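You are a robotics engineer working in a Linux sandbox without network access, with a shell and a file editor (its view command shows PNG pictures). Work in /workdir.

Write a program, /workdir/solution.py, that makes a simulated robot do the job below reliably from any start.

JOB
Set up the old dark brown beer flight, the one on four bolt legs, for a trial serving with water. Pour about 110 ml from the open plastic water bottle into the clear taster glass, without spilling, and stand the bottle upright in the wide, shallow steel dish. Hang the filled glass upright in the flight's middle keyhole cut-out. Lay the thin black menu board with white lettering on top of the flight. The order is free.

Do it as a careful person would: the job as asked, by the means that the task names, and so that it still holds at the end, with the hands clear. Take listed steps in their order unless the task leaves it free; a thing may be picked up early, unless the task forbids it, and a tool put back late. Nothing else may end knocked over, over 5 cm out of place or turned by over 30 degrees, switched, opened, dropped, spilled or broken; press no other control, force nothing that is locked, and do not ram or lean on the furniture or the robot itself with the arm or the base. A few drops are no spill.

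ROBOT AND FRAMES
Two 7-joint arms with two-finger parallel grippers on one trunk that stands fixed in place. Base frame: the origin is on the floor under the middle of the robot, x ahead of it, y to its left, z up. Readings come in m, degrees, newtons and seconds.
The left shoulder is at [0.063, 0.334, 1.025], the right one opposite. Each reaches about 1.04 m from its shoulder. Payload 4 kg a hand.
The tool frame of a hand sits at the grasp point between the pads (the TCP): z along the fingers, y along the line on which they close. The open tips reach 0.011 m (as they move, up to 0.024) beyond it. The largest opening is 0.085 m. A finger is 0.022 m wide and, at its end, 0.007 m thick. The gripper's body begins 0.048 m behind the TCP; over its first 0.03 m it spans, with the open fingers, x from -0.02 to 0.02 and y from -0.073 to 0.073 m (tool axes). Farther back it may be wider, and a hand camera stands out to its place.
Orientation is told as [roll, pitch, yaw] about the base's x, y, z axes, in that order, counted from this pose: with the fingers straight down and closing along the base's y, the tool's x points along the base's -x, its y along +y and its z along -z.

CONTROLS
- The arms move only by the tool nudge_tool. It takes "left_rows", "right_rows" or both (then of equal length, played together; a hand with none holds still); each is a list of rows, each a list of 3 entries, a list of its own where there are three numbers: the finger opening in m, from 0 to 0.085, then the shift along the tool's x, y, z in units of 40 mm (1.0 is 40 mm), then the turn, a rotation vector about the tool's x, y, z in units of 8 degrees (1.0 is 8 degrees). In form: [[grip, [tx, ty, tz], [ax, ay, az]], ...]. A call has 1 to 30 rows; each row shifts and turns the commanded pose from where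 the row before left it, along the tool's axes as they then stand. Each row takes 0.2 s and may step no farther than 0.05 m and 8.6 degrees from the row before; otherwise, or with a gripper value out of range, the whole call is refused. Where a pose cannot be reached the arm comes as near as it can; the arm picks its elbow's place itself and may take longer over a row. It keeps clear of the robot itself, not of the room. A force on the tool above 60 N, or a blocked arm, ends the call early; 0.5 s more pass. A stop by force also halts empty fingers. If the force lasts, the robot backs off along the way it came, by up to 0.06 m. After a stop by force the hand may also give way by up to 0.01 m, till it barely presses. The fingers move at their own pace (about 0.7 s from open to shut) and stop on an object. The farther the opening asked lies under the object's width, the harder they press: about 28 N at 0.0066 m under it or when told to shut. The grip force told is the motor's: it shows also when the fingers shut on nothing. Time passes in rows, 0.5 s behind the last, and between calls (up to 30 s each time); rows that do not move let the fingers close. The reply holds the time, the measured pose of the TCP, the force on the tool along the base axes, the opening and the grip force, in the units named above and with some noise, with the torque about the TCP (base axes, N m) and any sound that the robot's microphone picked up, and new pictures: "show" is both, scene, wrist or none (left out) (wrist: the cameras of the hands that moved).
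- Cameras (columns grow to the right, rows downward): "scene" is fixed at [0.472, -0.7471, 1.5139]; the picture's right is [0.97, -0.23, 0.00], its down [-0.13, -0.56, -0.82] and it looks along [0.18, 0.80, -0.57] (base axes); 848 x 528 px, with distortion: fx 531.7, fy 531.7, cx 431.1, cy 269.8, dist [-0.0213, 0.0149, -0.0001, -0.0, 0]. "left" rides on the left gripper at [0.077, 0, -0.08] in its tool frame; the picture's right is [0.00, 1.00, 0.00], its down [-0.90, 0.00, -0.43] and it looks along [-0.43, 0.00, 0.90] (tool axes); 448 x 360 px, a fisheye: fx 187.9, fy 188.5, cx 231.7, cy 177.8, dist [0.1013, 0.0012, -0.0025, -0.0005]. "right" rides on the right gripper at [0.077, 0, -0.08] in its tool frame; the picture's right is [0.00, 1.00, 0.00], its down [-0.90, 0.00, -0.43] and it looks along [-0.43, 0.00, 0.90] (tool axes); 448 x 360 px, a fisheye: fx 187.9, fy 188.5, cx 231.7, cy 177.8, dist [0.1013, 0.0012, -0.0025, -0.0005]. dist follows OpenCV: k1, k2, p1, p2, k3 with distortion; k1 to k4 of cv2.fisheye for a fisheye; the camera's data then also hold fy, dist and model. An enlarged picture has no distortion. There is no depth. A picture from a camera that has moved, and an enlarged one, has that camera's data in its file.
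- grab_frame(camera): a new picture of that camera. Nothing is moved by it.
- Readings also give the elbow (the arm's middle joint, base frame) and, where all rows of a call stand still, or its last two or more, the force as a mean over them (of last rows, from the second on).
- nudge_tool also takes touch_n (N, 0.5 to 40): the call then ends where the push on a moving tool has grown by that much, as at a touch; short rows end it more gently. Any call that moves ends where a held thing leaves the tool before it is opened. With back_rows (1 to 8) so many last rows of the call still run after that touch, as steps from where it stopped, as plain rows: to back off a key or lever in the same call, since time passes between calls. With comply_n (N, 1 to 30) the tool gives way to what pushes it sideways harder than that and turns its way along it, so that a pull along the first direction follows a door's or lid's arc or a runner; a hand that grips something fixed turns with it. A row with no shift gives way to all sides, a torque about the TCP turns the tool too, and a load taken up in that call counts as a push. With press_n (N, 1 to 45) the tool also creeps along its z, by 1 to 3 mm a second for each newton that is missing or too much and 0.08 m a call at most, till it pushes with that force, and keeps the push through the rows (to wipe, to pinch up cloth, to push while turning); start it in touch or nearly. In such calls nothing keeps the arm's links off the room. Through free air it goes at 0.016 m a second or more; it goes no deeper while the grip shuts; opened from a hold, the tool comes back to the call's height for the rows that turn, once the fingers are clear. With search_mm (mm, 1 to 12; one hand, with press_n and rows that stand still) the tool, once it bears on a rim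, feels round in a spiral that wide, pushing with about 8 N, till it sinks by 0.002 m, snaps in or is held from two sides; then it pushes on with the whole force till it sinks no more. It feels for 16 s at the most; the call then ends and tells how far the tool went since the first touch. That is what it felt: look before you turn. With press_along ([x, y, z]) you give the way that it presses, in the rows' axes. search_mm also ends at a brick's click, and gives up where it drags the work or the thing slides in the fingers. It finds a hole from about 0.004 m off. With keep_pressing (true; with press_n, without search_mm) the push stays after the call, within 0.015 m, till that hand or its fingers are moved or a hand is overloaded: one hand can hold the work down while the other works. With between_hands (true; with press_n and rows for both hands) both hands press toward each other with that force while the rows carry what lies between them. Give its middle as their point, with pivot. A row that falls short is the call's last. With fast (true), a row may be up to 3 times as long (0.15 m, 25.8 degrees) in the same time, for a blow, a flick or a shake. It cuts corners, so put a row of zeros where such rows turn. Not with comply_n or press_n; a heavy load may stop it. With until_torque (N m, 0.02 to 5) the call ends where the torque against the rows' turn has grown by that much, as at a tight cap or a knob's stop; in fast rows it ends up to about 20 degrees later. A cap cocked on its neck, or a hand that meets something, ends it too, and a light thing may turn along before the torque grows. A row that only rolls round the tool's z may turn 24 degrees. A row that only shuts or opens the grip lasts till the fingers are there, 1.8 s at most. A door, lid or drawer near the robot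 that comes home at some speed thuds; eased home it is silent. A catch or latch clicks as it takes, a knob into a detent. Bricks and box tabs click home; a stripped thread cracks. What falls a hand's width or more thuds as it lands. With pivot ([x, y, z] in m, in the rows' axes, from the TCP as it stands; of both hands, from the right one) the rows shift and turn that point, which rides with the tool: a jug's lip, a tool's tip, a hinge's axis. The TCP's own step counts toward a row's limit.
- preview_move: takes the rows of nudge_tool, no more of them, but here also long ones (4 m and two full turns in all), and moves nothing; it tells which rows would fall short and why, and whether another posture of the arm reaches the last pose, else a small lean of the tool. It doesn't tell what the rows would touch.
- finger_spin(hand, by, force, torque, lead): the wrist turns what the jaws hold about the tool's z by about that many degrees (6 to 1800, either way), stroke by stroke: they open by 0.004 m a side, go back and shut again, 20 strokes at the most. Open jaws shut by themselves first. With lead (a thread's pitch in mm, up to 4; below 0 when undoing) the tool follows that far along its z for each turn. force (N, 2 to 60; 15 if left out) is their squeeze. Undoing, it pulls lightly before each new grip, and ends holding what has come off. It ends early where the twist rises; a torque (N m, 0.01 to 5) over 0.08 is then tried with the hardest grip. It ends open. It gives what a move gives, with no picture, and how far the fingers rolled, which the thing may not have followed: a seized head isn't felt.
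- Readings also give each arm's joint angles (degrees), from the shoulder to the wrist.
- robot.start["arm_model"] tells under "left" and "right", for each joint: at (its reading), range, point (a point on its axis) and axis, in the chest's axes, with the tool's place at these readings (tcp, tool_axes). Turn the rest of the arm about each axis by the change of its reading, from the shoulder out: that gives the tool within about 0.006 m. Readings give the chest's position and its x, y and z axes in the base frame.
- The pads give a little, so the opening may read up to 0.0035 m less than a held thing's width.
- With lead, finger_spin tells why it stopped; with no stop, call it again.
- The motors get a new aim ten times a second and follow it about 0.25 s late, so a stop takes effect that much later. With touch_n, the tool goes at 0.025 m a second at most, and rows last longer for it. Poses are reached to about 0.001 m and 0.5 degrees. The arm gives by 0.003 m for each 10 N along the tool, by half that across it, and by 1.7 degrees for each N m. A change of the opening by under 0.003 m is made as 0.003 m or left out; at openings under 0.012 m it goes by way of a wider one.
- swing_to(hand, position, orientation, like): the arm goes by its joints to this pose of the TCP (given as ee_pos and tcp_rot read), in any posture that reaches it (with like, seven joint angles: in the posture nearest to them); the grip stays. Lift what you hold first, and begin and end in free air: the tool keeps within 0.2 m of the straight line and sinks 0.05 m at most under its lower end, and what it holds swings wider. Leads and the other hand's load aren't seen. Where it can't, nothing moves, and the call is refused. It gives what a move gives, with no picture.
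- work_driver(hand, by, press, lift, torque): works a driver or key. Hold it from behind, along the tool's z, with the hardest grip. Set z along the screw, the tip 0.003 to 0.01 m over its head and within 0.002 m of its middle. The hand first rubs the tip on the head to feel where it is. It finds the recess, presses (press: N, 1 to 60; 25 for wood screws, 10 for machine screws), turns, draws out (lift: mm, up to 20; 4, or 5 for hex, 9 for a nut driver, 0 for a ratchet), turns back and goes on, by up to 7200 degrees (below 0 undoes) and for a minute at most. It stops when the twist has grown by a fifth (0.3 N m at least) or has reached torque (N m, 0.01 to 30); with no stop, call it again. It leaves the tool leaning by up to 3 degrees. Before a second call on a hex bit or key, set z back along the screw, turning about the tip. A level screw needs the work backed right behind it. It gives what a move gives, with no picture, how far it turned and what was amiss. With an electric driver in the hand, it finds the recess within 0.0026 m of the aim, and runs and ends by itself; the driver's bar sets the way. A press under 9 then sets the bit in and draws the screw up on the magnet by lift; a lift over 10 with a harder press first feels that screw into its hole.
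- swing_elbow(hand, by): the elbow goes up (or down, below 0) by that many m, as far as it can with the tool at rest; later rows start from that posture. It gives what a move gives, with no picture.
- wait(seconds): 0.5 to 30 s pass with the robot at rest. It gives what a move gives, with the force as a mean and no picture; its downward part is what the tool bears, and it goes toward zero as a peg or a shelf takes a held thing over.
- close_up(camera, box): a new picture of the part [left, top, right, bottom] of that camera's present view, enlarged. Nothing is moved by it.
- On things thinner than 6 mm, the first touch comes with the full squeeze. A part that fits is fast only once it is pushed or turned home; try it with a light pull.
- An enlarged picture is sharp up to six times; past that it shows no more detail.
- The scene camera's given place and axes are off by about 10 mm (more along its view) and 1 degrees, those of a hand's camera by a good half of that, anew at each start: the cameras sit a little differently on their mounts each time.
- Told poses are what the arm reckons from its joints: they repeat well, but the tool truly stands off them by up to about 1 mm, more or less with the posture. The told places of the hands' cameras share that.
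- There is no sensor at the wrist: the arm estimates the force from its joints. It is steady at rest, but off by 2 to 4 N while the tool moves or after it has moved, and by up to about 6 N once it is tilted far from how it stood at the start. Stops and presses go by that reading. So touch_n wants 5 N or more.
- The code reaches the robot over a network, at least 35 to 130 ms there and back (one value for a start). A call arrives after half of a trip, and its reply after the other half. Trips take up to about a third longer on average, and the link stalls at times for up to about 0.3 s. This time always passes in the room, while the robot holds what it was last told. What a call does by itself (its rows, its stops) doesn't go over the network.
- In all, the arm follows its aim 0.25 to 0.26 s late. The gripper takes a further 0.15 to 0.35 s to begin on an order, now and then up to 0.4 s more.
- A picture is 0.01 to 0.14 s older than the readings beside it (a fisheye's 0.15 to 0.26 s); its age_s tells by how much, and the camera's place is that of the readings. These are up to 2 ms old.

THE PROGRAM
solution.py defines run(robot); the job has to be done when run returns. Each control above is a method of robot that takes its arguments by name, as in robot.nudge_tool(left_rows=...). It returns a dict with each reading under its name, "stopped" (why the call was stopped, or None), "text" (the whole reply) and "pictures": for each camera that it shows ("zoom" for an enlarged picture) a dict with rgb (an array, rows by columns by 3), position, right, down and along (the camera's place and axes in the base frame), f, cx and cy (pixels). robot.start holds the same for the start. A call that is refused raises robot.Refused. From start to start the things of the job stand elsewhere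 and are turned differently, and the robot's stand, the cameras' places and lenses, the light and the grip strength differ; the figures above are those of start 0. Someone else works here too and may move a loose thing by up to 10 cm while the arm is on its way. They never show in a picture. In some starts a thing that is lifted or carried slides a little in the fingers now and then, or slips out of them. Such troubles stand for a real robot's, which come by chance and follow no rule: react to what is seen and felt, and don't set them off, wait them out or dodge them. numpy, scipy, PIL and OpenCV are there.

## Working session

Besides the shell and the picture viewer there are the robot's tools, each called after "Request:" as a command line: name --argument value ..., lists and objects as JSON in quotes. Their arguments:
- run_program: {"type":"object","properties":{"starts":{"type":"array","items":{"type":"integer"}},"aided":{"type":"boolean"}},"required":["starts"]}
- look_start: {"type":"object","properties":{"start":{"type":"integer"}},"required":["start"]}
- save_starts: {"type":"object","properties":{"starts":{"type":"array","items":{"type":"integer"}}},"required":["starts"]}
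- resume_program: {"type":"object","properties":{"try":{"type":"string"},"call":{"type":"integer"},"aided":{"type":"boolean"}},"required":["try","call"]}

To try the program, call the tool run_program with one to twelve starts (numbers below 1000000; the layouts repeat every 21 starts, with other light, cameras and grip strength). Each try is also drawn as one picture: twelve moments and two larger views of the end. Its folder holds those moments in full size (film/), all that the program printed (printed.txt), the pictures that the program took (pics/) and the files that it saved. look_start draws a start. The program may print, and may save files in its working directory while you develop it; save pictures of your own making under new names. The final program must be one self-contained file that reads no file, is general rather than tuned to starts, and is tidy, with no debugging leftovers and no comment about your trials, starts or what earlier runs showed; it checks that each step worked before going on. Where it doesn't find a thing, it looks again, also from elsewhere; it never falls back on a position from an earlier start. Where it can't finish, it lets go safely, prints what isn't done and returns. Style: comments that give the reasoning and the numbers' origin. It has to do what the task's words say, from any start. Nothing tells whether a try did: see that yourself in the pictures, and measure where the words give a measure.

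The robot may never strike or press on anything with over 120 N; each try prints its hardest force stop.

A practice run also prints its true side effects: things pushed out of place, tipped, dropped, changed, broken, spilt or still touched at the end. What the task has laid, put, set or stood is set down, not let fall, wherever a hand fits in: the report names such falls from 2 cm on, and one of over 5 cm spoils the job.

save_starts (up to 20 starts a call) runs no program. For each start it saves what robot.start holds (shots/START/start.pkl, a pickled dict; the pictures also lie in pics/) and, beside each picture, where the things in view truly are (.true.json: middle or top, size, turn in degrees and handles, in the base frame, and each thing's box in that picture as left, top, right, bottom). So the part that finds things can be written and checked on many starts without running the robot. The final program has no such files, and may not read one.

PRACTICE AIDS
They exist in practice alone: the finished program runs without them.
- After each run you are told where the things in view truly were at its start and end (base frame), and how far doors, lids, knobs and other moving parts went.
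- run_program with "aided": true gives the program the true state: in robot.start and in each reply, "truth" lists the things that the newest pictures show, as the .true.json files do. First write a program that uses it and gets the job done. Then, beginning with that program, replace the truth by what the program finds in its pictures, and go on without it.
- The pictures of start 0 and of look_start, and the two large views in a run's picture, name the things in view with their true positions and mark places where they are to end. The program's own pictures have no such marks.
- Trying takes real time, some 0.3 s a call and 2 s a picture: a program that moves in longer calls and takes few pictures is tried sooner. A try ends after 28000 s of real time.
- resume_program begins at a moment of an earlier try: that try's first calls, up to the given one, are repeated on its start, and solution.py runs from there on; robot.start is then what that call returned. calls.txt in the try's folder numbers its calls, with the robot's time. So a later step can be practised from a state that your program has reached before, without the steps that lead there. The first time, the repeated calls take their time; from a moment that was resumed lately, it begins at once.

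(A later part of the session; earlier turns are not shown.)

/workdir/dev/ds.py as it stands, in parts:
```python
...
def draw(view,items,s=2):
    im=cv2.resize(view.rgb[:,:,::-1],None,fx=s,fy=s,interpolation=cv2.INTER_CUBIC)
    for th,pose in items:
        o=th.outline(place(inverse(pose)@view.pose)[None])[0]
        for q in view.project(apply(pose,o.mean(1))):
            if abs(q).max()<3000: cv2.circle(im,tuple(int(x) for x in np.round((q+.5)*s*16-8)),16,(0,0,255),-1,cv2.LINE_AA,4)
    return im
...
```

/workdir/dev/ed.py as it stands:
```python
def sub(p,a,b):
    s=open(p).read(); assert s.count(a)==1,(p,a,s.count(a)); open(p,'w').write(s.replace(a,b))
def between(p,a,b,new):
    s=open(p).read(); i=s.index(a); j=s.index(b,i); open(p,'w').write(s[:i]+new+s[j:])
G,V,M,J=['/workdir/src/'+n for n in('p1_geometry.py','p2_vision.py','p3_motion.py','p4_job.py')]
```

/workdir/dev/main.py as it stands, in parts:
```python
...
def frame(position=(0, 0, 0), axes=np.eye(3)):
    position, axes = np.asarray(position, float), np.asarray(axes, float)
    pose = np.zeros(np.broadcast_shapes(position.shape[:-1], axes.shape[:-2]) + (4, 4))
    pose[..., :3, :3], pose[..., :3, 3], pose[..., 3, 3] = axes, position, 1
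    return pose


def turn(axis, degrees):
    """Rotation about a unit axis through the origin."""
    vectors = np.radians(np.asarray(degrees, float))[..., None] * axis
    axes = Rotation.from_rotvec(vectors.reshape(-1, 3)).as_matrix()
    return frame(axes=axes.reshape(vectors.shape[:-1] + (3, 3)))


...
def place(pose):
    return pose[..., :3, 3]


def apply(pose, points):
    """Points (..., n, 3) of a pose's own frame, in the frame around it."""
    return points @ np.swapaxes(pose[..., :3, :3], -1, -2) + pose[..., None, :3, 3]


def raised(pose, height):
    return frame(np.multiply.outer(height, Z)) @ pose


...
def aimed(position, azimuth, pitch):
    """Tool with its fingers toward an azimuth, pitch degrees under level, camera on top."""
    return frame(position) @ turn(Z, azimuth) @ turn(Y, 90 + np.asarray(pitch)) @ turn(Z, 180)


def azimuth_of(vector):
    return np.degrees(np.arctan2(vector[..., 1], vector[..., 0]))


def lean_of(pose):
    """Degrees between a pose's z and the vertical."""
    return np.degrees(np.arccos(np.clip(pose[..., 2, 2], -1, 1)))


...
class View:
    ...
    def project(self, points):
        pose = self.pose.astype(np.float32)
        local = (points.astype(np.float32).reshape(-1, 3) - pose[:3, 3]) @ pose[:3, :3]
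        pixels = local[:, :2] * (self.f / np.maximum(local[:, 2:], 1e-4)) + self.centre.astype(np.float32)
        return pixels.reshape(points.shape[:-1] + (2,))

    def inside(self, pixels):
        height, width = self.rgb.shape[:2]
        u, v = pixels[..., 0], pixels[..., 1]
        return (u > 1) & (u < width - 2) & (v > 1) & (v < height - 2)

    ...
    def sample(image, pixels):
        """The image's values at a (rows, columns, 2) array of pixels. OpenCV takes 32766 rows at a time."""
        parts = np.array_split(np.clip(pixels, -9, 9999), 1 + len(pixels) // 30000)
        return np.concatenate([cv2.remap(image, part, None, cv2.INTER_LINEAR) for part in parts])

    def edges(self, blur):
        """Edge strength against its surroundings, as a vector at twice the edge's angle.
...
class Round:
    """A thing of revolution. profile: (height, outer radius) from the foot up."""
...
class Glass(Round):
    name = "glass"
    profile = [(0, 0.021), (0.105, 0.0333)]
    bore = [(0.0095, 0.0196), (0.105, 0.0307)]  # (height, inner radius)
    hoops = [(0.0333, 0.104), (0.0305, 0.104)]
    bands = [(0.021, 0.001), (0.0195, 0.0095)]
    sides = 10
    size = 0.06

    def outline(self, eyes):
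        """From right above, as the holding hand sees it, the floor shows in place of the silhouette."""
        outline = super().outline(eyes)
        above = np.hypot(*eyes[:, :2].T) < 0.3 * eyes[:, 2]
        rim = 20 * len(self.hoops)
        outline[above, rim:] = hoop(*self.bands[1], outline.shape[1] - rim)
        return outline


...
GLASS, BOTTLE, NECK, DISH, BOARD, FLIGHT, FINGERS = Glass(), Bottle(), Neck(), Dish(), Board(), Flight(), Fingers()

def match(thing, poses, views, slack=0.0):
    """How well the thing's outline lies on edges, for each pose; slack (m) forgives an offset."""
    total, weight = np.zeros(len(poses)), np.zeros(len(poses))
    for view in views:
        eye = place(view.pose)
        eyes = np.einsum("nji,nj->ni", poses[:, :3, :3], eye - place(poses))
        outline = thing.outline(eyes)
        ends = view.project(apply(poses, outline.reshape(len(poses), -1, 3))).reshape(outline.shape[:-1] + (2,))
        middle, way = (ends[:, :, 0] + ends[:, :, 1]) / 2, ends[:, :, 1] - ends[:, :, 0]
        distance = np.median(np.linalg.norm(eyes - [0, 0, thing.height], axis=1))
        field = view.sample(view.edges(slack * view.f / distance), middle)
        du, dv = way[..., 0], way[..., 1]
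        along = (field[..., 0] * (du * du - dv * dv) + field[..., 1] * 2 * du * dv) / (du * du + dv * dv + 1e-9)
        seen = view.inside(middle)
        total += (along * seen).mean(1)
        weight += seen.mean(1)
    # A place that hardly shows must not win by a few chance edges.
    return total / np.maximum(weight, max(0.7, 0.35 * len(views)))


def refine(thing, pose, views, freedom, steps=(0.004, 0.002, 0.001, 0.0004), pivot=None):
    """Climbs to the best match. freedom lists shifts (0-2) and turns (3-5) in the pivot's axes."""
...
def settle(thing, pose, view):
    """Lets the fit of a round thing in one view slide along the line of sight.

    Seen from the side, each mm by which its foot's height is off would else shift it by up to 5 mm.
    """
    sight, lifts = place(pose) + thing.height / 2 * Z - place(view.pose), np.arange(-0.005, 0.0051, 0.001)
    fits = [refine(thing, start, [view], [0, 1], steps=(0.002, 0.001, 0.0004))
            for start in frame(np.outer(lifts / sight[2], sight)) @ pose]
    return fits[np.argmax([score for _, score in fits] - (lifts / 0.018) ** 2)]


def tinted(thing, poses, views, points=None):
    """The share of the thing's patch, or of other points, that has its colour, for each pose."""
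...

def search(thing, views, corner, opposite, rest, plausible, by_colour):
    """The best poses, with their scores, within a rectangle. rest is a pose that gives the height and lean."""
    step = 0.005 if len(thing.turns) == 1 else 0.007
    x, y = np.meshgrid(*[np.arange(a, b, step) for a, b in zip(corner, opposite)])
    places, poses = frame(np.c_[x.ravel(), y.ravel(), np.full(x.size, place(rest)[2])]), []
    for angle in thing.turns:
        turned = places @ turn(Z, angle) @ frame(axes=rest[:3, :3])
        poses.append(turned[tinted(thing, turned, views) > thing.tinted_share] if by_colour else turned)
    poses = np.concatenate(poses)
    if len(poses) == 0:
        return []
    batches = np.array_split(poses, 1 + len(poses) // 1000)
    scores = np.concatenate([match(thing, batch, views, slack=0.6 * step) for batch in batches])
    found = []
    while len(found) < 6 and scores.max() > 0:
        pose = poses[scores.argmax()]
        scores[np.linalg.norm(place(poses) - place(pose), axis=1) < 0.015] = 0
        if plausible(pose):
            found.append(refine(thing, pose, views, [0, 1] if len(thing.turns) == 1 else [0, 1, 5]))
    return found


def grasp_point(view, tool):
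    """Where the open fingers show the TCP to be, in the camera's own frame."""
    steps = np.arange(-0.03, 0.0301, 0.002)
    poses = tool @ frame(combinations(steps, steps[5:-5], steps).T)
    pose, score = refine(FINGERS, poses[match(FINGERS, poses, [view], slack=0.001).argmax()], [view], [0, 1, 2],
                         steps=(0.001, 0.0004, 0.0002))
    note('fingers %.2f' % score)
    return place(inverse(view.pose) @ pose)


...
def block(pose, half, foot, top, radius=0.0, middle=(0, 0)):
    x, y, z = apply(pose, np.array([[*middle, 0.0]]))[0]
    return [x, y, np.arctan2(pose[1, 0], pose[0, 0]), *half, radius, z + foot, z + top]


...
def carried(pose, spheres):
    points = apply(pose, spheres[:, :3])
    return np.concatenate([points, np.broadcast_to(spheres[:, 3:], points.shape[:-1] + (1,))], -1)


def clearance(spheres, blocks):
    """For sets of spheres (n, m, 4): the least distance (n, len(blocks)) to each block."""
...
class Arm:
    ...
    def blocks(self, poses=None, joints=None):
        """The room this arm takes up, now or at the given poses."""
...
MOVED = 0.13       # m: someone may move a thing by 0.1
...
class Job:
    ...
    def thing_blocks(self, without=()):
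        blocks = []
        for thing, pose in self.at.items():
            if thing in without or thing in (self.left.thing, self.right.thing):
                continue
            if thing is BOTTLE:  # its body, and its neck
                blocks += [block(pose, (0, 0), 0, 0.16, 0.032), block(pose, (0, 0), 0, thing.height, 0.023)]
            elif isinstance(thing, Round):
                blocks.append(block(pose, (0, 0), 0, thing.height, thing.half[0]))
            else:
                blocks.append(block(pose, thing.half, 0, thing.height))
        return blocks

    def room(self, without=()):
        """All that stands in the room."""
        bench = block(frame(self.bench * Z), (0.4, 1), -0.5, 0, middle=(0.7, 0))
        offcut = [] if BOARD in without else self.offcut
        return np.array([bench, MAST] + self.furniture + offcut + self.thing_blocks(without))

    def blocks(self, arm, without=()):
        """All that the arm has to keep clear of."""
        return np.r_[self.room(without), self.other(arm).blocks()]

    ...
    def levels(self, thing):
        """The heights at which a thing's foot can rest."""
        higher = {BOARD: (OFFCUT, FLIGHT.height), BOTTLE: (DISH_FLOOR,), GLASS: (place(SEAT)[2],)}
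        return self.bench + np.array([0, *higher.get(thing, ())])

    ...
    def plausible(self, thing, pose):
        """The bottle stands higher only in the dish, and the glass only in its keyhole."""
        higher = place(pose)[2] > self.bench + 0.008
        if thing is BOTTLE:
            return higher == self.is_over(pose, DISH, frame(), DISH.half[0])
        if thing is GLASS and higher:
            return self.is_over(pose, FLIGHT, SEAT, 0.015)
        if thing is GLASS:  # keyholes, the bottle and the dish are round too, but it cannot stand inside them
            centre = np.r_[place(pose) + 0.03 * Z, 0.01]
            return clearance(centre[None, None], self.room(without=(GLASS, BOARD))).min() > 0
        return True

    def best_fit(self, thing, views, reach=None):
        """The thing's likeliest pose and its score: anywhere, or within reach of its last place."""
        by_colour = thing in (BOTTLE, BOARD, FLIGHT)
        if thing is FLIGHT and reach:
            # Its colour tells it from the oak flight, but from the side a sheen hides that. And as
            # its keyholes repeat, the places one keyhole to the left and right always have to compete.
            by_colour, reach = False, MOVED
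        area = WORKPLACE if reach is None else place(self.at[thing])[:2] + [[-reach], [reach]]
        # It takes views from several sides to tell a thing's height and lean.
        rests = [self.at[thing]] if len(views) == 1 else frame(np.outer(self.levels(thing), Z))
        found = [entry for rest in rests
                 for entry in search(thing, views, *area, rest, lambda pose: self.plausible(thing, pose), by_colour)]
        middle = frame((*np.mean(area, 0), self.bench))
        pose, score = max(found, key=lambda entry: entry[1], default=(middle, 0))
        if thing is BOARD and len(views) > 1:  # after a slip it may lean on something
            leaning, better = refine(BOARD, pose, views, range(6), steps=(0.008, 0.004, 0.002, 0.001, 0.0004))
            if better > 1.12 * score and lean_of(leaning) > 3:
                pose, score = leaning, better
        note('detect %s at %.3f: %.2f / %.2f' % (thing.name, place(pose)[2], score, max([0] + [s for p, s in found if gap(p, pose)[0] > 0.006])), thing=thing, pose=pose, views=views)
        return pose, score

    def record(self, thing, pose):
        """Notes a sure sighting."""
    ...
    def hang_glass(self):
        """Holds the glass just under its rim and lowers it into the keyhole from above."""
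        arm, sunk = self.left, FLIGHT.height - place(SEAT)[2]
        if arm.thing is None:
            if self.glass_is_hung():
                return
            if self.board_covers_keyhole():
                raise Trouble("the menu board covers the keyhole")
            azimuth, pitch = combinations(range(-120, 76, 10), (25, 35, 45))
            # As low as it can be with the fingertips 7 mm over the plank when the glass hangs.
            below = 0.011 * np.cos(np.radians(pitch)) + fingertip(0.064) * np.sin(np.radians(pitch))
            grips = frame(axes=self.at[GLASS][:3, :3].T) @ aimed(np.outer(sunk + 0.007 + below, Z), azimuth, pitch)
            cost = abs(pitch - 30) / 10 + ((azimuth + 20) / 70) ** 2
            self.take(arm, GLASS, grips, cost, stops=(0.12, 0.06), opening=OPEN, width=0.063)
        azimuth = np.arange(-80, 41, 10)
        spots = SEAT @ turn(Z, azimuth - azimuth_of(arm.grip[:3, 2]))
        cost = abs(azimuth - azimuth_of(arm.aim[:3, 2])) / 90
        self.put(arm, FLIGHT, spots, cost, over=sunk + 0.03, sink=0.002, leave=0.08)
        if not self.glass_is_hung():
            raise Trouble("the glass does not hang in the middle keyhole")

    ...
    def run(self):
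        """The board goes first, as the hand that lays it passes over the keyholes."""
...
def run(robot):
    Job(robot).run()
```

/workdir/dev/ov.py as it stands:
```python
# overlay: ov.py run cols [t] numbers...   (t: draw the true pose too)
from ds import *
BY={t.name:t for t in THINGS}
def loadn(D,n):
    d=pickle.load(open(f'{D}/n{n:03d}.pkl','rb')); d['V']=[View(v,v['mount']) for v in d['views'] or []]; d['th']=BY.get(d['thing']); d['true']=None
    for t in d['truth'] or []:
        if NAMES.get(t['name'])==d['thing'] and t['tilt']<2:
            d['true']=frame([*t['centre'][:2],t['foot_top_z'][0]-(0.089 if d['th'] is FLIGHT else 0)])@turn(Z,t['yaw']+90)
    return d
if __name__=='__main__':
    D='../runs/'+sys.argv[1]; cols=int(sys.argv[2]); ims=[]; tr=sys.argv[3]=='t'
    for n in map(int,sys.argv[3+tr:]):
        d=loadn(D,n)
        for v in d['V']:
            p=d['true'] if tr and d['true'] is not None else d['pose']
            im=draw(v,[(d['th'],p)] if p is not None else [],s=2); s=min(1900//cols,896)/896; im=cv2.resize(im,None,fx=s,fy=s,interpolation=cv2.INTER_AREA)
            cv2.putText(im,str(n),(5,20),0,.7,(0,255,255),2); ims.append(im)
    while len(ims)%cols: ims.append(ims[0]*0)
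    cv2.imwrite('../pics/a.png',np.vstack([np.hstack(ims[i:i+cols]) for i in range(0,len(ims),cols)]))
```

```bash
cd /workdir/runs; for d in 030_start16 030_start4 030_start9; do echo == $d; sed -n '/take the glass/,$p' $d/log.txt | grep -E "HOOK|detect glass|Trouble|again|width|grip az" | cut -c1-150; done; cd ../dev; ls ../runs/030_start9/*.pkl | tail -3
```

```text
== 030_start16
c29 79.7 grip az -70 pitch 35 joints [-32.   4.   0. 105. -53.  89. 112.]
c35 91.5 [6] detect glass at 0.859: 1.21 / 0.00 pos [0.457  0.17   0.8594] err [ 0.  -1.  -1.1] tilt 0
c35 91.5 again glass 1.27 moved 0.5 lift 1.0
c38 93.9 [7] detect glass at 0.859: 0.56 / 0.10 pos [0.4568 0.1699 0.8594] err [-0.2 -1.1 -1.1] tilt 0
c38 93.9 again glass 0.69 moved 0.3 lift 2.0
c40 97.6 width 0.0645 force 42.6
c41 99.5 grip check width 0.0645
c44 104.9 HOOK dropped from 0.04: ([0.46, 0.247, 0.887], 83)
c59 131.7 [8] detect glass at 0.859: 0.26 / 0.25 pos [0.4071 0.196  0.8594] err [-52.9 -51.   24.9] tilt 83
c63 139.0 [9] detect glass at 0.859: 0.20 / 0.19 pos [0.4069 0.2316 0.8594] err [-53.1 -15.4  24.9] tilt 83
c67 147.2 [10] detect glass at 0.859: 0.21 / 0.20 pos [0.3691 0.0672 0.8594] err [ -90.9 -179.8   24.9] tilt 83
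c67 147.2 [11] detect glass at 0.859: 0.35 / 0.31 pos [ 0.6866 -0.485   0.8594] err [ 226.6 -732.    24.9] tilt 83
c67 147.2 HOOK the glass does not show from any side
== 030_start4
c29 79.8 grip az -30 pitch 35 joints [ 77.  -4.  -1. 112.  58.  46. -81.]
c33 90.1 [6] detect glass at 0.860: 1.11 / 0.00 pos [ 0.4196 -0.112   0.8597] err [ 0.6 -1.  -0.8] tilt 0
c33 90.1 again glass 1.12 moved 1.3 lift 1.0
c36 93.2 [7] detect glass at 0.860: 0.94 / 0.00 pos [ 0.4195 -0.1121  0.8597] err [ 0.5 -1.1 -0.8] tilt 0
c36 93.2 again glass 1.06 moved 0.7 lift 3.0
c38 96.9 width 0.0641 force 42.0
c39 98.7 grip check width 0.0641
c42 104.7 HOOK dropped from 0.04: ([0.384, -0.04, 0.887], 83)
c57 128.0 [8] detect glass at 0.860: 0.32 / 0.20 pos [ 0.3278 -0.0455  0.8597] err [-56.2  -5.5  25.2] tilt 83
c61 133.2 [9] detect glass at 0.860: 0.31 / 0.21 pos [ 0.327  -0.0463  0.8597] err [-57.   -6.3  25.2] tilt 83
c67 145.5 [10] detect glass at 0.860: 0.31 / 0.21 pos [ 0.3278 -0.0459  0.8597] err [-56.2  -5.9  25.2] tilt 83
c67 145.5 [11] detect glass at 0.860: 0.43 / 0.36 pos [0.317  0.2772 0.8597] err [-67.  317.2  25.2] tilt 83
c67 145.5 HOOK the glass does not show from any side
== 030_start9
c29 77.0 grip az -80 pitch 35 joints [-27.   6.   0. 102. -52.  93. 114.]
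c33 87.1 [6] detect glass at 0.860: 0.96 / 0.00 pos [0.4296 0.1398 0.8596] err [-0.4  0.8 -0.9] tilt 0
c33 87.1 again glass 0.96 moved 0.8 lift 0.0
c36 89.8 [7] detect glass at 0.860: 0.89 / 0.18 pos [0.4302 0.1392 0.8596] err [ 0.2  0.2 -0.9] tilt 0
c36 89.8 again glass 0.93 moved 0.5 lift 1.0
c38 93.8 width 0.0649 force 24.1
c39 95.6 grip check width 0.0636
c42 101.3 HOOK dropped from 0.04: ([0.426, 0.14, 0.913], 0)
c42 101.3 Trouble while trying to hang the glass: the left arm stopped: hook.
c58 129.1 [8] detect glass at 0.860: 0.56 / 0.20 pos [0.425  0.1405 0.8596] err [-1.   0.5 -0.9] tilt 0
c58 129.1 grip az 20 pitch 35 joints [  83.    2.   -0.  106.   53.   90. -112.]
c62 135.1 [9] detect glass at 0.860: 1.04 / 0.19 pos [0.4256 0.1405 0.8596] err [-0.4  0.5 -0.9] tilt 0
c62 135.1 again glass 1.04 moved 0.6 lift 0.0
c65 137.7 [10] detect glass at 0.860: 0.29 / 0.17 pos [0.406  0.1595 0.8596] err [-50.  -75.5  -0.9] tilt 0
c65 137.7 again glass 0.30 moved 27.3 lift 1.0
c65 137.7 Trouble while trying to hang the glass: the glass is no longer where it was.
c80 160.9 [11] detect glass at 0.860: 0.67 / 0.24 pos [0.4556 0.2355 0.8596] err [-0.4  0.5 -0.9] tilt 0
c80 160.9 grip az -60 pitch 35 joints [-44.   1.  -0. 108. -53.  90. 113.]
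c84 166.1 [12] detect glass at 0.860: 0.97 / 0.18 pos [0.455  0.2361 0.8596] err [-1.   1.1 -0.9] tilt 0
c84 166.1 again glass 0.97 moved 0.8 lift 0.0
c87 168.6 [13] detect glass at 0.860: 0.96 / 0.18 pos [0.4554 0.2357 0.8596] err [-0.6  0.7 -0.9] tilt 0
c87 168.6 again glass 0.96 moved 0.6 lift 0.0
c89 174.1 width 0.0649 force 23.7
c90 175.9 grip check width 0.0649
c93 181.6 HOOK dropped from 0.06: ([0.455, 0.235, 0.913], 0)
c93 181.6 Trouble while trying to hang the glass: the left arm stopped: hook.
c109 207.5 [14] detect glass at 0.860: 0.47 / 0.20 pos [0.4539 0.235  0.8596] err [-1.1 -0.  -0.9] tilt 0
c109 207.5 grip az 30 pitch 45 joints [ 62.  -4.   0. 104.  45.  84. -99.]
c113 213.8 [15] detect glass at 0.860: 1.09 / 0.19 pos [0.4543 0.2356 0.8596] err [-0.7  0.6 -0.9] tilt 0
c113 213.8 again glass 1.11 moved 0.4 lift 1.0
c116 216.3 [16] detect glass at 0.860: 0.79 / 0.00 pos [0.455  0.2363 0.8596] err [-0.   1.3 -0.9] tilt 0
c116 216.3 again glass 0.84 moved 2.3 lift -2.0
c118 220.1 width 0.0656 force 23.4
c119 221.9 grip check width 0.0660
c122 228.0 HOOK dropped from 0.08: ([0.459, 0.152, 0.887], 83)
c139 263.9 [17] detect glass at 0.860: 0.24 / 0.18 pos [0.3149 0.2862 0.8596] err [-144.1  134.2   25.1] tilt 83
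c143 268.5 [18] detect glass at 0.860: 0.19 / 0.17 pos [0.4545 0.1746 0.8596] err [-4.5 22.6 25.1] tilt 83
c147 273.8 [19] detect glass at 0.860: 0.16 / 0.15 pos [0.4553 0.175  0.8596] err [-3.7 23.  25.1] tilt 83
c147 273.8 [20] detect glass at 0.860: 0.30 / 0.26 pos [0.9558 0.4254 0.8596] err [496.8 273.4  25.1] tilt 83
c147 273.8 HOOK the glass does not show from any side
../runs/030_start9/n019.pkl
../runs/030_start9/n020.pkl
../runs/030_start9/start.pkl
```

```bash
cd /workdir/dev; cat > e9.py <<'EOF'
from ed import *
sub(V,'''    sides = 10
    size = 0.06
''','''    sides = 10
    size = 0.06
    toppled = frame(0.0209 * Z) @ turn(Y, 83.3)  # on its side, the axis climbs by the wall's slope
''')
sub(V,'''def match(thing, poses, views, slack=0.0):''','''def middle_of(thing, pose):
    return place(pose) + thing.height / 2 * pose[:3, 2]


def is_toppled(pose):
    return lean_of(pose) > 60


def match(thing, poses, views, slack=0.0):''')
sub(V,'''    sight, lifts = place(pose) + thing.height / 2 * Z - place(view.pose), np.arange(-0.005, 0.0051, 0.001)
    fits = [refine(thing, start, [view], [0, 1], steps=(0.002, 0.001, 0.0004))
''','''    sight, lifts = middle_of(thing, pose) - place(view.pose), np.arange(-0.005, 0.0051, 0.001)
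    fits = [refine(thing, start, [view], [0, 1], steps=(0.002, 0.001, 0.0004), pivot=frame())
''')
between(V,'''def search(thing''','''def grasp_point''','''def search(thing, views, corner, opposite, rest, plausible, by_colour):
    """The best poses, with their scores, that have the middle within a rectangle.

    rest is a pose that gives the height and the lean.
    """
    turns = range(0, 360, 8) if is_toppled(rest) else thing.turns
    step, freedom = (0.005, [0, 1]) if len(turns) == 1 else (0.007, [0, 1, 5])
    x, y = np.meshgrid(*[np.arange(a, b, step) for a, b in zip(corner, opposite)])
    places, poses = frame(np.c_[x.ravel(), y.ravel(), np.zeros(x.size)]), []
    for angle in turns:
        turned = places @ (turn(Z, angle) @ frame(middle_of(thing, rest) * [-1, -1, 0]) @ rest)
        poses.append(turned[tinted(thing, turned, views) > thing.tinted_share] if by_colour else turned)
    poses = np.concatenate(poses)
    if len(poses) == 0:
        return []
    batches = np.array_split(poses, 1 + len(poses) // 1000)
    scores = np.concatenate([match(thing, batch, views, slack=0.6 * step) for batch in batches])
    found = []
    while len(found) < 6 and scores.max() > 0:
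        pose = poses[scores.argmax()]
        scores[np.linalg.norm(place(poses) - place(pose), axis=1) < 0.015] = 0
        if plausible(pose):
            found.append(refine(thing, pose, views, freedom, pivot=frame(middle_of(thing, pose))))
    return found


''')
sub(J,'''            elif isinstance(thing, Round):
                blocks.append(''','''            elif is_toppled(pose):
                blocks.append(block(frame(middle_of(thing, pose)), (0, 0), -0.03, 0.04, 0.06))
            elif isinstance(thing, Round):
                blocks.append(''')
sub(J,'''        higher = place(pose)[2] > self.bench + 0.008
''','''        higher = place(pose)[2] > self.bench + 0.008 and not is_toppled(pose)
''')
sub(J,'''            centre = np.r_[place(pose) + 0.03 * Z, 0.01]
            return clearance(centre[None, None], self.room(without=(GLASS, BOARD))).min() > 0''','''            core = carried(pose[None], np.array([[0, 0, 0.03, 0.01]]))
            return clearance(core, self.room(without=(GLASS, BOARD))).min() > 0''')
sub(J,'''place(self.at[thing])[:2] + [[-reach], [reach]]''','''middle_of(thing, self.at[thing])[:2] + [[-reach], [reach]]''')
sub(J,'''        rests = [self.at[thing]] if len(views) == 1 else frame(np.outer(self.levels(thing), Z))
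''','''        rests = [self.at[thing]] if len(views) == 1 else list(frame(np.outer(self.levels(thing), Z)))
        if thing is GLASS and len(views) > 1 and self.retries:  # after a slip it may lie on its side
            rests.append(raised(GLASS.toppled, self.bench))
''')
sub(J,'''            grips = frame(axes=self.at[GLASS][:3, :3].T) @ aimed(np.outer(sunk + 0.007 + below, Z), azimuth, pitch)
            cost = abs(pitch - 30) / 10 + ((azimuth + 20) / 70) ** 2
''','''            grips = aimed(np.outer(sunk + 0.007 + below, Z), azimuth, pitch)
            # A toppled glass has its own x pointing down, so the same grips come at it from above.
            if not is_toppled(self.at[GLASS]):
                grips = frame(axes=self.at[GLASS][:3, :3].T) @ grips
            cost = abs(pitch - 30) / 10 + ((azimuth + 20) / 70) ** 2
''')
EOF
python3 e9.py; python3 -c "import ds"; cat > l1.py <<'EOF'
from ov import *
import main
class J(Job):
    def __init__(s,d):
        s.bench=d['bench']; s.at={BY[k]:v for k,v in d['at'].items()}; s.retries=1; s.offcut=[]; s.furniture=[]; s.lost=set()
        class A: thing=None
        s.left=s.right=A
        s.record(FLIGHT,s.at[FLIGHT])
ims=[]
for run,ns in(('030_start16',(8,9,10,11)),('030_start4',(8,9,10,11)),('030_start9',(8,11,14,17,18,19,20))):
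  for n in ns:
    d=loadn('../runs/'+run,n); j=J(d); t=time.time(); out=[]; main.note=lambda t,**k:out.append(t)
    wide=n==ns[-1]
    p,s=j.best_fit(GLASS,d['V'],None if wide else MOVED)
    tr=[t for t in d['truth'] if t['name']=='taster glass']
    print(run,n,len(d['V']),out[-1],'lean %.0f az %.0f'%(lean_of(p),azimuth_of(p[:3,2])),(middle_of(GLASS,p)-tr[0]['centre']).round(3) if tr else '','%.0fs'%(time.time()-t))
    if n==(17 if run[-1]=='9' else 8): ims+= [cv2.resize(draw(v,[(GLASS,p)],s=2),(630,506),interpolation=cv2.INTER_AREA) for v in d['V']]
cv2.imwrite('../pics/a.png',np.vstack([np.hstack(ims[i:i+3]) for i in(0,3,6)]))
EOF
python3 l1.py
```

```text
030_start16 8 3 detect glass at 0.880: 0.83 / 0.61 lean 83 az 87 [ 0.001  0.002 -0.001] 4s
030_start16 9 4 detect glass at 0.880: 0.78 / 0.48 lean 83 az 87 [ 0.001  0.002 -0.001] 4s
030_start16 10 5 detect glass at 0.880: 0.80 / 0.55 lean 83 az 87 [ 0.001  0.002 -0.001] 5s
030_start16 11 5 detect glass at 0.880: 0.73 / 0.72 lean 83 az -180 [-0.016 -0.665 -0.001] 42s
030_start4 8 3 detect glass at 0.881: 0.69 / 0.38 lean 83 az 116 [-0. -0. -0.] 3s
030_start4 9 4 detect glass at 0.881: 0.70 / 0.38 lean 83 az 116 [-0.001 -0.    -0.   ] 4s
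030_start4 10 5 detect glass at 0.881: 0.67 / 0.38 lean 83 az 116 [-0.001 -0.    -0.   ] 7s
030_start4 11 5 detect glass at 0.881: 0.74 / 0.73 lean 83 az 179 [ 0.007  0.307 -0.   ] 45s
030_start9 8 3 detect glass at 0.860: 0.56 / 0.33 lean 0 az 0 [-0.001  0.001 -0.001] 4s
030_start9 11 3 detect glass at 0.860: 0.67 / 0.57 lean 0 az 0 [-0.     0.001 -0.001] 4s
030_start9 14 3 detect glass at 0.860: 0.47 / 0.40 lean 0 az 0 [-0.001 -0.    -0.001] 4s
030_start9 17 3 detect glass at 0.880: 0.57 / 0.42 lean 83 az -85 [-0.    -0.001 -0.   ] 3s
030_start9 18 4 detect glass at 0.880: 0.47 / 0.47 lean 83 az 12 [-0.027  0.    -0.   ] 4s
030_start9 19 5 detect glass at 0.880: 0.38 / 0.37 lean 83 az 12 [-0.028  0.006 -0.   ] 5s
030_start9 20 5 detect glass at 0.880: 0.58 / 0.55 lean 83 az 43 [ 0.244 -0.533 -0.   ] 41s
```

View /workdir/pics/a.png

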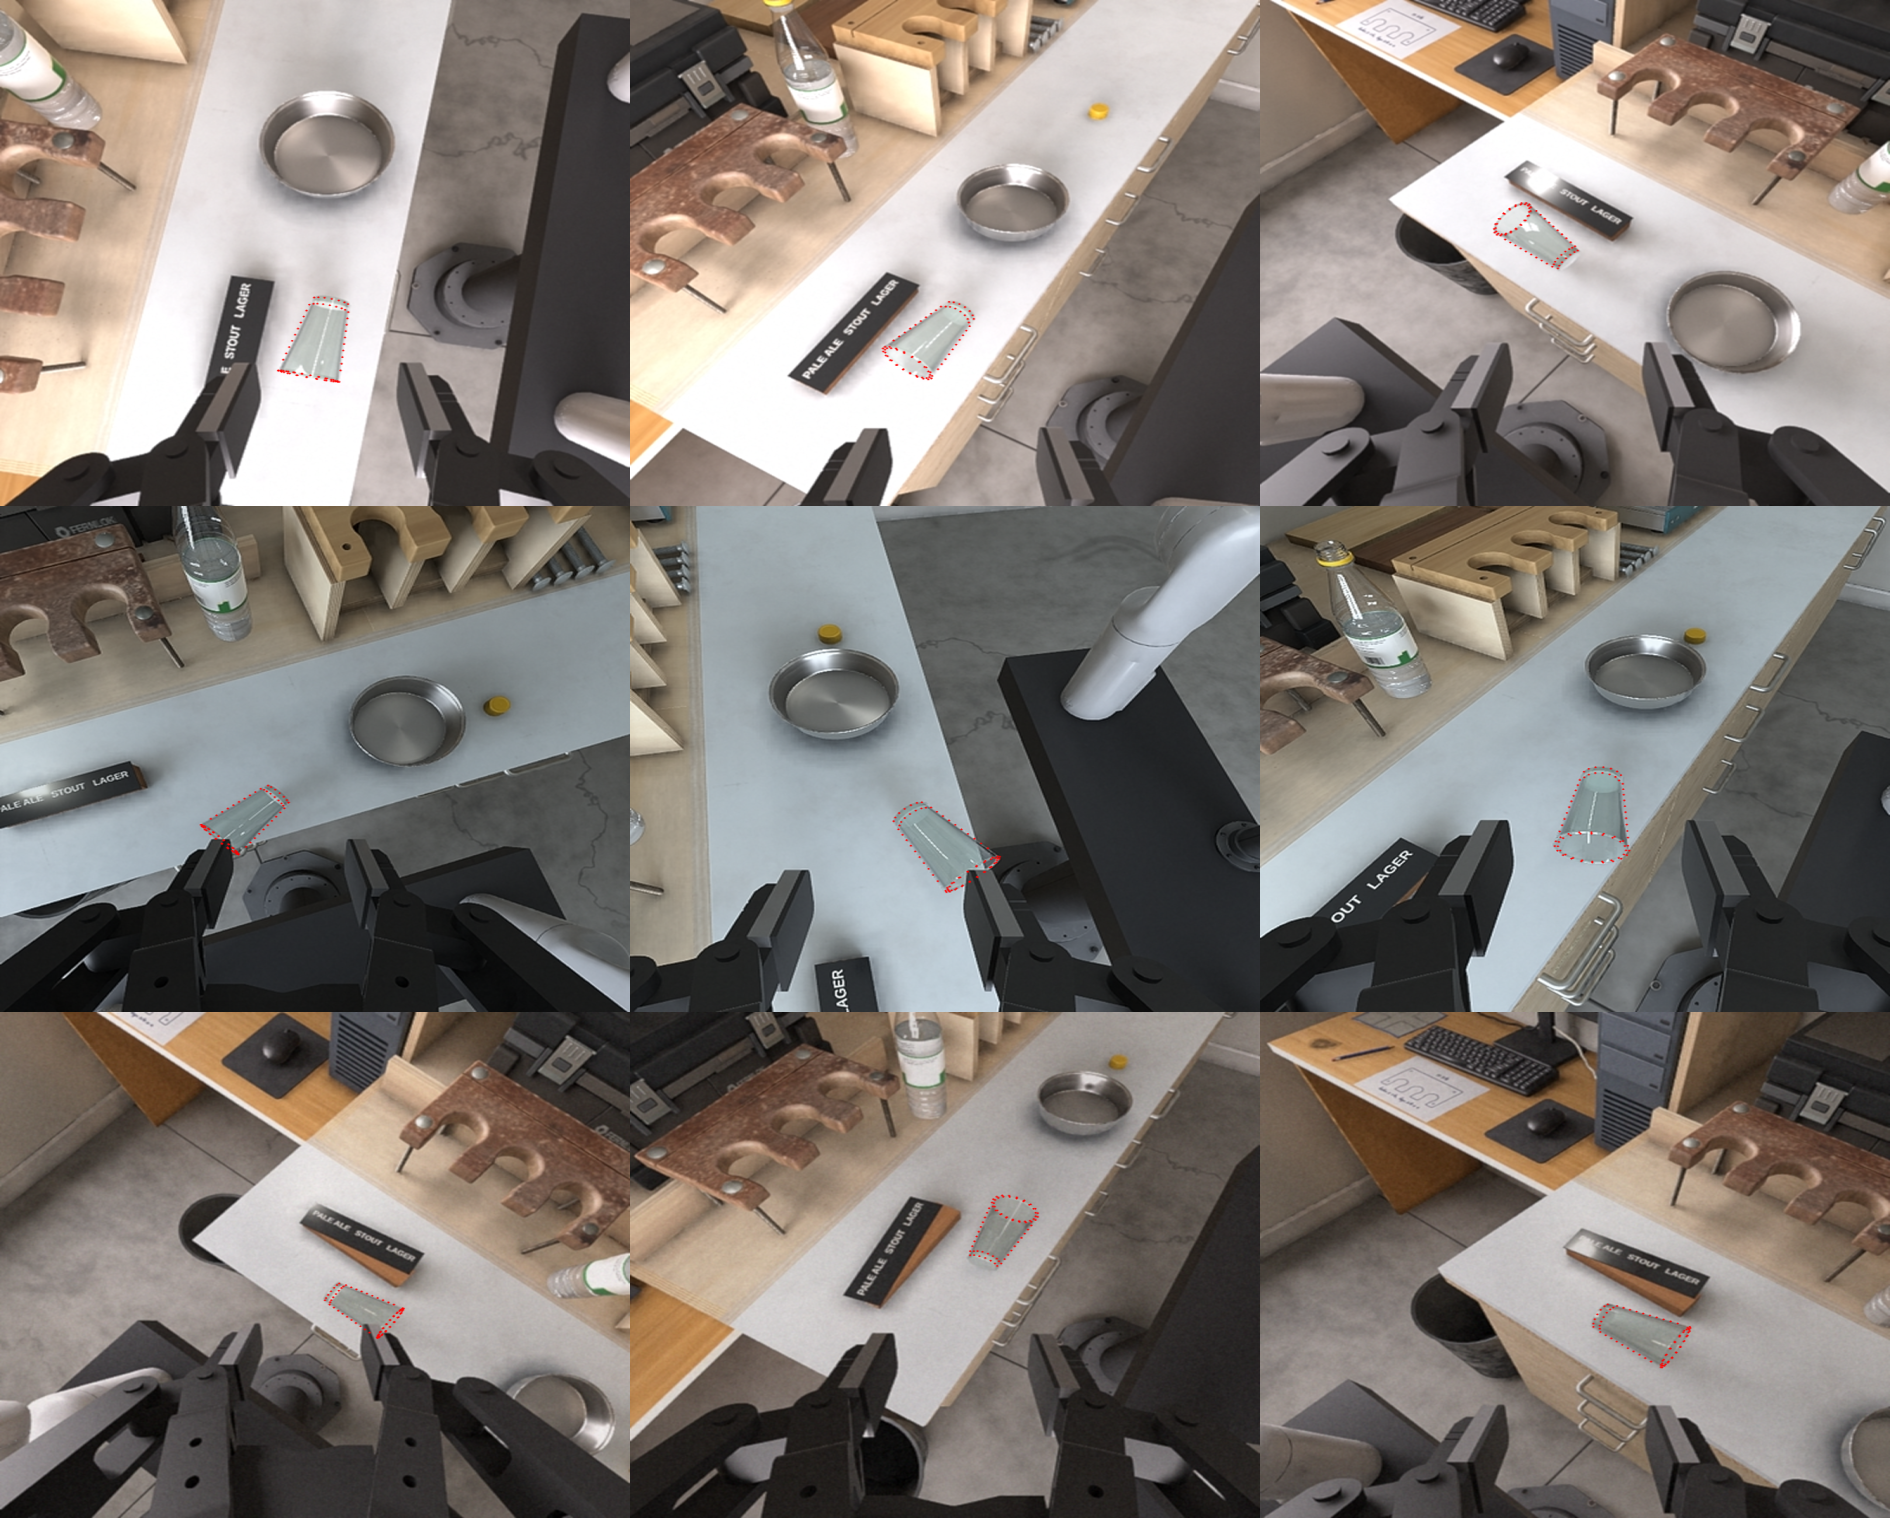

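```bash
cd /workdir/dev; cat > l2.py <<'EOF'
from ov import *
import main
from functools import partial
class T(Glass):
    turns=range(0,360,8)
def variant(h,s,b):
    t=T(); t.hoops=Glass.hoops[:h]; t.sides=s; t.bands=Glass.bands[:b]; t.outline=partial(Round.outline,t); return t
cases=[('030_start16',8),('030_start16',11),('030_start4',8),('030_start4',11),('030_start9',8),('030_start9',11),('030_start9',14),('030_start9',17),('030_start9',18),('030_start9',19),('030_start9',20)]
D=[loadn('../runs/'+r,n) for r,n in cases]
for v in eval(sys.argv[1]):
    th=variant(*v); line=str(v)
    for (r,n),d in zip(cases,D):
        tr=[t for t in d['truth'] if t['name']=='taster glass'][0]; c=np.array(tr['centre']); reach=.13 if n not in(11,20) or r[-1]=='9' and n==11 else .35
        f=search(th,d['V'],np.maximum(c[:2]-reach,.32*np.array([1,-2])),c[:2]+reach,raised(GLASS.toppled,d['bench']),lambda p:True,False)
        good=[s for p,s in f if tr['tilt']>60 and np.linalg.norm(middle_of(GLASS,p)-c)<.006]; bad=[s for p,s in f if tr['tilt']<60 or np.linalg.norm(middle_of(GLASS,p)-c)>.012]
        line+=' | %.2f/%.2f'%(max(good+[0]),max(bad+[0]))
    print(line,flush=True)
EOF
python3 l2.py "[(2,10,2),(1,10,2)]" > /tmp/a.txt & python3 l2.py "[(1,20,2),(1,20,1)]" > /tmp/b.txt; wait; cat /tmp/a.txt /tmp/b.txt; python3 ov.py 030_start9 3 t 19
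```

```text
(2, 10, 2) | 0.83/0.61 | 0.77/0.47 | 0.68/0.38 | 0.00/0.74 | 0.00/0.33 | 0.00/0.57 | 0.00/0.40 | 0.57/0.41 | 0.00/0.48 | 0.00/0.40 | 0.00/0.43
(1, 10, 2) | 0.88/0.47 | 0.81/0.60 | 0.81/0.35 | 0.81/0.67 | 0.00/0.46 | 0.00/0.59 | 0.00/0.42 | 0.66/0.43 | 0.64/0.45 | 0.61/0.36 | 0.58/0.41
(1, 20, 2) | 1.04/0.65 | 0.99/0.69 | 0.92/0.73 | 0.98/1.05 | 0.00/0.59 | 0.00/0.77 | 0.00/0.54 | 0.83/0.63 | 0.82/0.65 | 0.79/0.56 | 0.76/0.54
(1, 20, 1) | 1.13/0.71 | 1.06/0.72 | 0.99/0.72 | 1.06/1.20 | 0.00/0.61 | 0.00/0.79 | 0.00/0.57 | 0.89/0.66 | 0.89/0.68 | 0.87/0.65 | 0.83/0.61
```

View /workdir/pics/a.png

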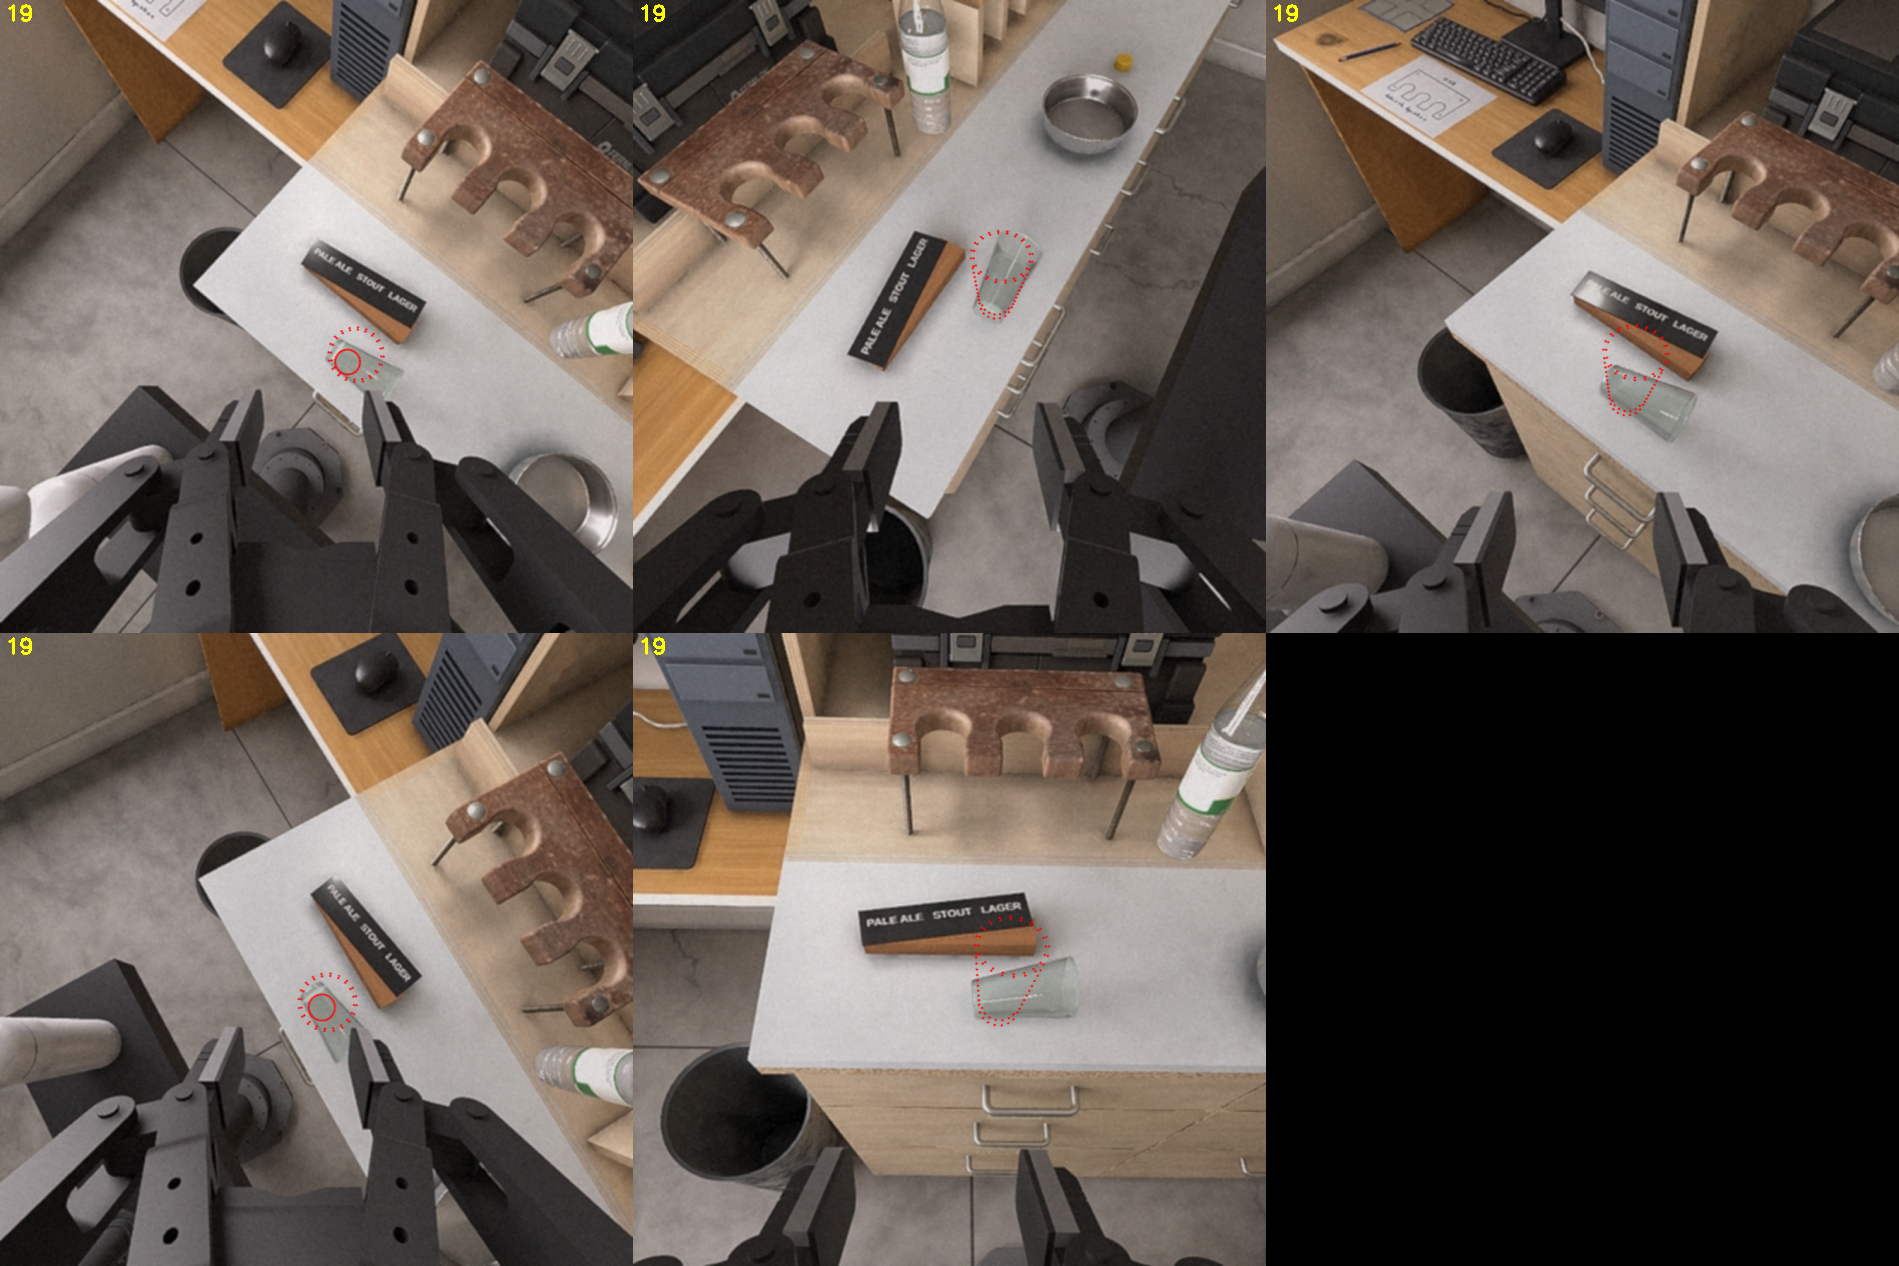

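```bash
cd /workdir/dev; cat > l3.py <<'EOF'
from ov import *
import main
from functools import partial
def match2(thing, poses, views, slack=0.0):
    total, weight = 0, np.zeros(len(poses))
    for view in views:
        eye = place(view.pose)
        eyes = np.einsum("nji,nj->ni", poses[:, :3, :3], eye - place(poses))
        outline = thing.outline(eyes)
        ends = view.project(apply(poses, outline.reshape(len(poses), -1, 3))).reshape(outline.shape[:-1] + (2,))
        middle, way = (ends[:, :, 0] + ends[:, :, 1]) / 2, ends[:, :, 1] - ends[:, :, 0]
        distance = np.median(np.linalg.norm(eyes - [0, 0, thing.height], axis=1))
        field = view.sample(view.edges(slack * view.f / distance), middle)
        du, dv = way[..., 0], way[..., 1]
        along = (field[..., 0] * (du * du - dv * dv) + field[..., 1] * 2 * du * dv) / (du * du + dv * dv + 1e-9)
        seen = view.inside(middle)
        total = total + along * seen
        weight += seen.mean(1)
    P=np.array([p.mean(1) for p in np.split(total,thing.parts,1)])/np.maximum(weight, max(0.7, 0.35 * len(views)))
    thing.P=P
    return P.min(0) if thing.mode=='min' else np.exp(np.log(np.maximum(P,.01)).mean(0))
main.match=match2
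class T(Glass):
    turns=range(0,360,8)
def variant(h,s,b,parts,mode):
    t=T(); t.hoops=Glass.hoops[:h]; t.sides=s; t.bands=Glass.bands[:b]; t.outline=partial(Round.outline,t); t.parts=parts; t.mode=mode; return t
cases=[('030_start16',8),('030_start16',11),('030_start4',8),('030_start4',11),('030_start9',8),('030_start9',11),('030_start9',14),('030_start9',17),('030_start9',18),('030_start9',19),('030_start9',20)]
D=[loadn('../runs/'+r,n) for r,n in cases]
for v in eval(sys.argv[1]):
    th=variant(*v); line=str(v); pp=[]
    for (r,n),d in zip(cases,D):
        tr=[t for t in d['truth'] if t['name']=='taster glass'][0]; c=np.array(tr['centre']); reach=.13 if n not in(11,20) or r[-1]=='9' and n==11 else .35
        f=search(th,d['V'],np.maximum(c[:2]-reach,.32*np.array([1,-2])),c[:2]+reach,raised(GLASS.toppled,d['bench']),lambda p:True,False)
        good=[(s,p) for p,s in f if tr['tilt']>60 and np.linalg.norm(middle_of(GLASS,p)-c)<.006]; bad=[s for p,s in f if tr['tilt']<60 or np.linalg.norm(middle_of(GLASS,p)-c)>.012]
        if good: match2(th,max(good,key=lambda e:e[0])[1][None],d['V']); pp.append(th.P[:,0].round(2).tolist())
        line+=' | %.2f/%.2f'%(max([g[0] for g in good]+[0]),max(bad+[0]))
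    print(line,'\n  ',pp[::2],flush=True)
EOF
python3 l3.py "[(1,10,2,(20,34,44),'min'),(1,10,2,(20,34,44),'geo')]" > /tmp/a.txt & python3 l3.py "[(1,10,1,(27,37),'min'),(1,10,1,(20,27,37),'geo')]" > /tmp/b.txt; wait; cat /tmp/a.txt /tmp/b.txt
```

```text
(1, 10, 2, (20, 34, 44), 'min') | 0.51/0.24 | 0.40/0.26 | 0.56/0.18 | 0.00/0.30 | 0.00/0.14 | 0.00/0.19 | 0.00/0.17 | 0.30/0.14 | 0.24/0.14 | 0.22/0.12 | 0.00/0.22 
   [[0.51, 0.52, 1.52, 0.95], [0.56, 0.57, 1.3, 1.11], [0.24, 0.25, 1.28, 1.16]]
(1, 10, 2, (20, 34, 44), 'geo') | 0.84/0.27 | 0.74/0.35 | 0.84/0.27 | 0.80/0.43 | 0.00/0.25 | 0.00/0.30 | 0.00/0.26 | 0.61/0.27 | 0.57/0.28 | 0.54/0.26 | 0.00/0.36 
   [[0.55, 0.45, 1.48, 1.39], [0.53, 0.64, 1.19, 1.24], [0.29, 0.3, 1.12, 1.44], [0.2, 0.28, 1.17, 1.32]]
(1, 10, 1, (27, 37), 'min') | 0.61/0.28 | 0.50/0.41 | 0.64/0.21 | 0.00/0.42 | 0.00/0.15 | 0.00/0.25 | 0.00/0.21 | 0.34/0.25 | 0.27/0.31 | 0.27/0.19 | 0.00/0.30 
   [[0.61, 1.11, 1.52], [0.64, 1.18, 1.23], [0.27, 1.14, 1.43]]
(1, 10, 1, (20, 27, 37), 'geo') | 0.93/0.33 | 0.80/0.36 | 0.93/0.23 | 0.88/0.39 | 0.00/0.25 | 0.00/0.33 | 0.00/0.28 | 0.67/0.27 | 0.63/0.29 | 0.61/0.28 | 0.00/0.35 
   [[0.54, 0.71, 1.61, 1.23], [0.53, 0.95, 1.18, 1.24], [0.27, 0.46, 1.12, 1.42], [0.2, 0.45, 1.17, 1.3]]
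```

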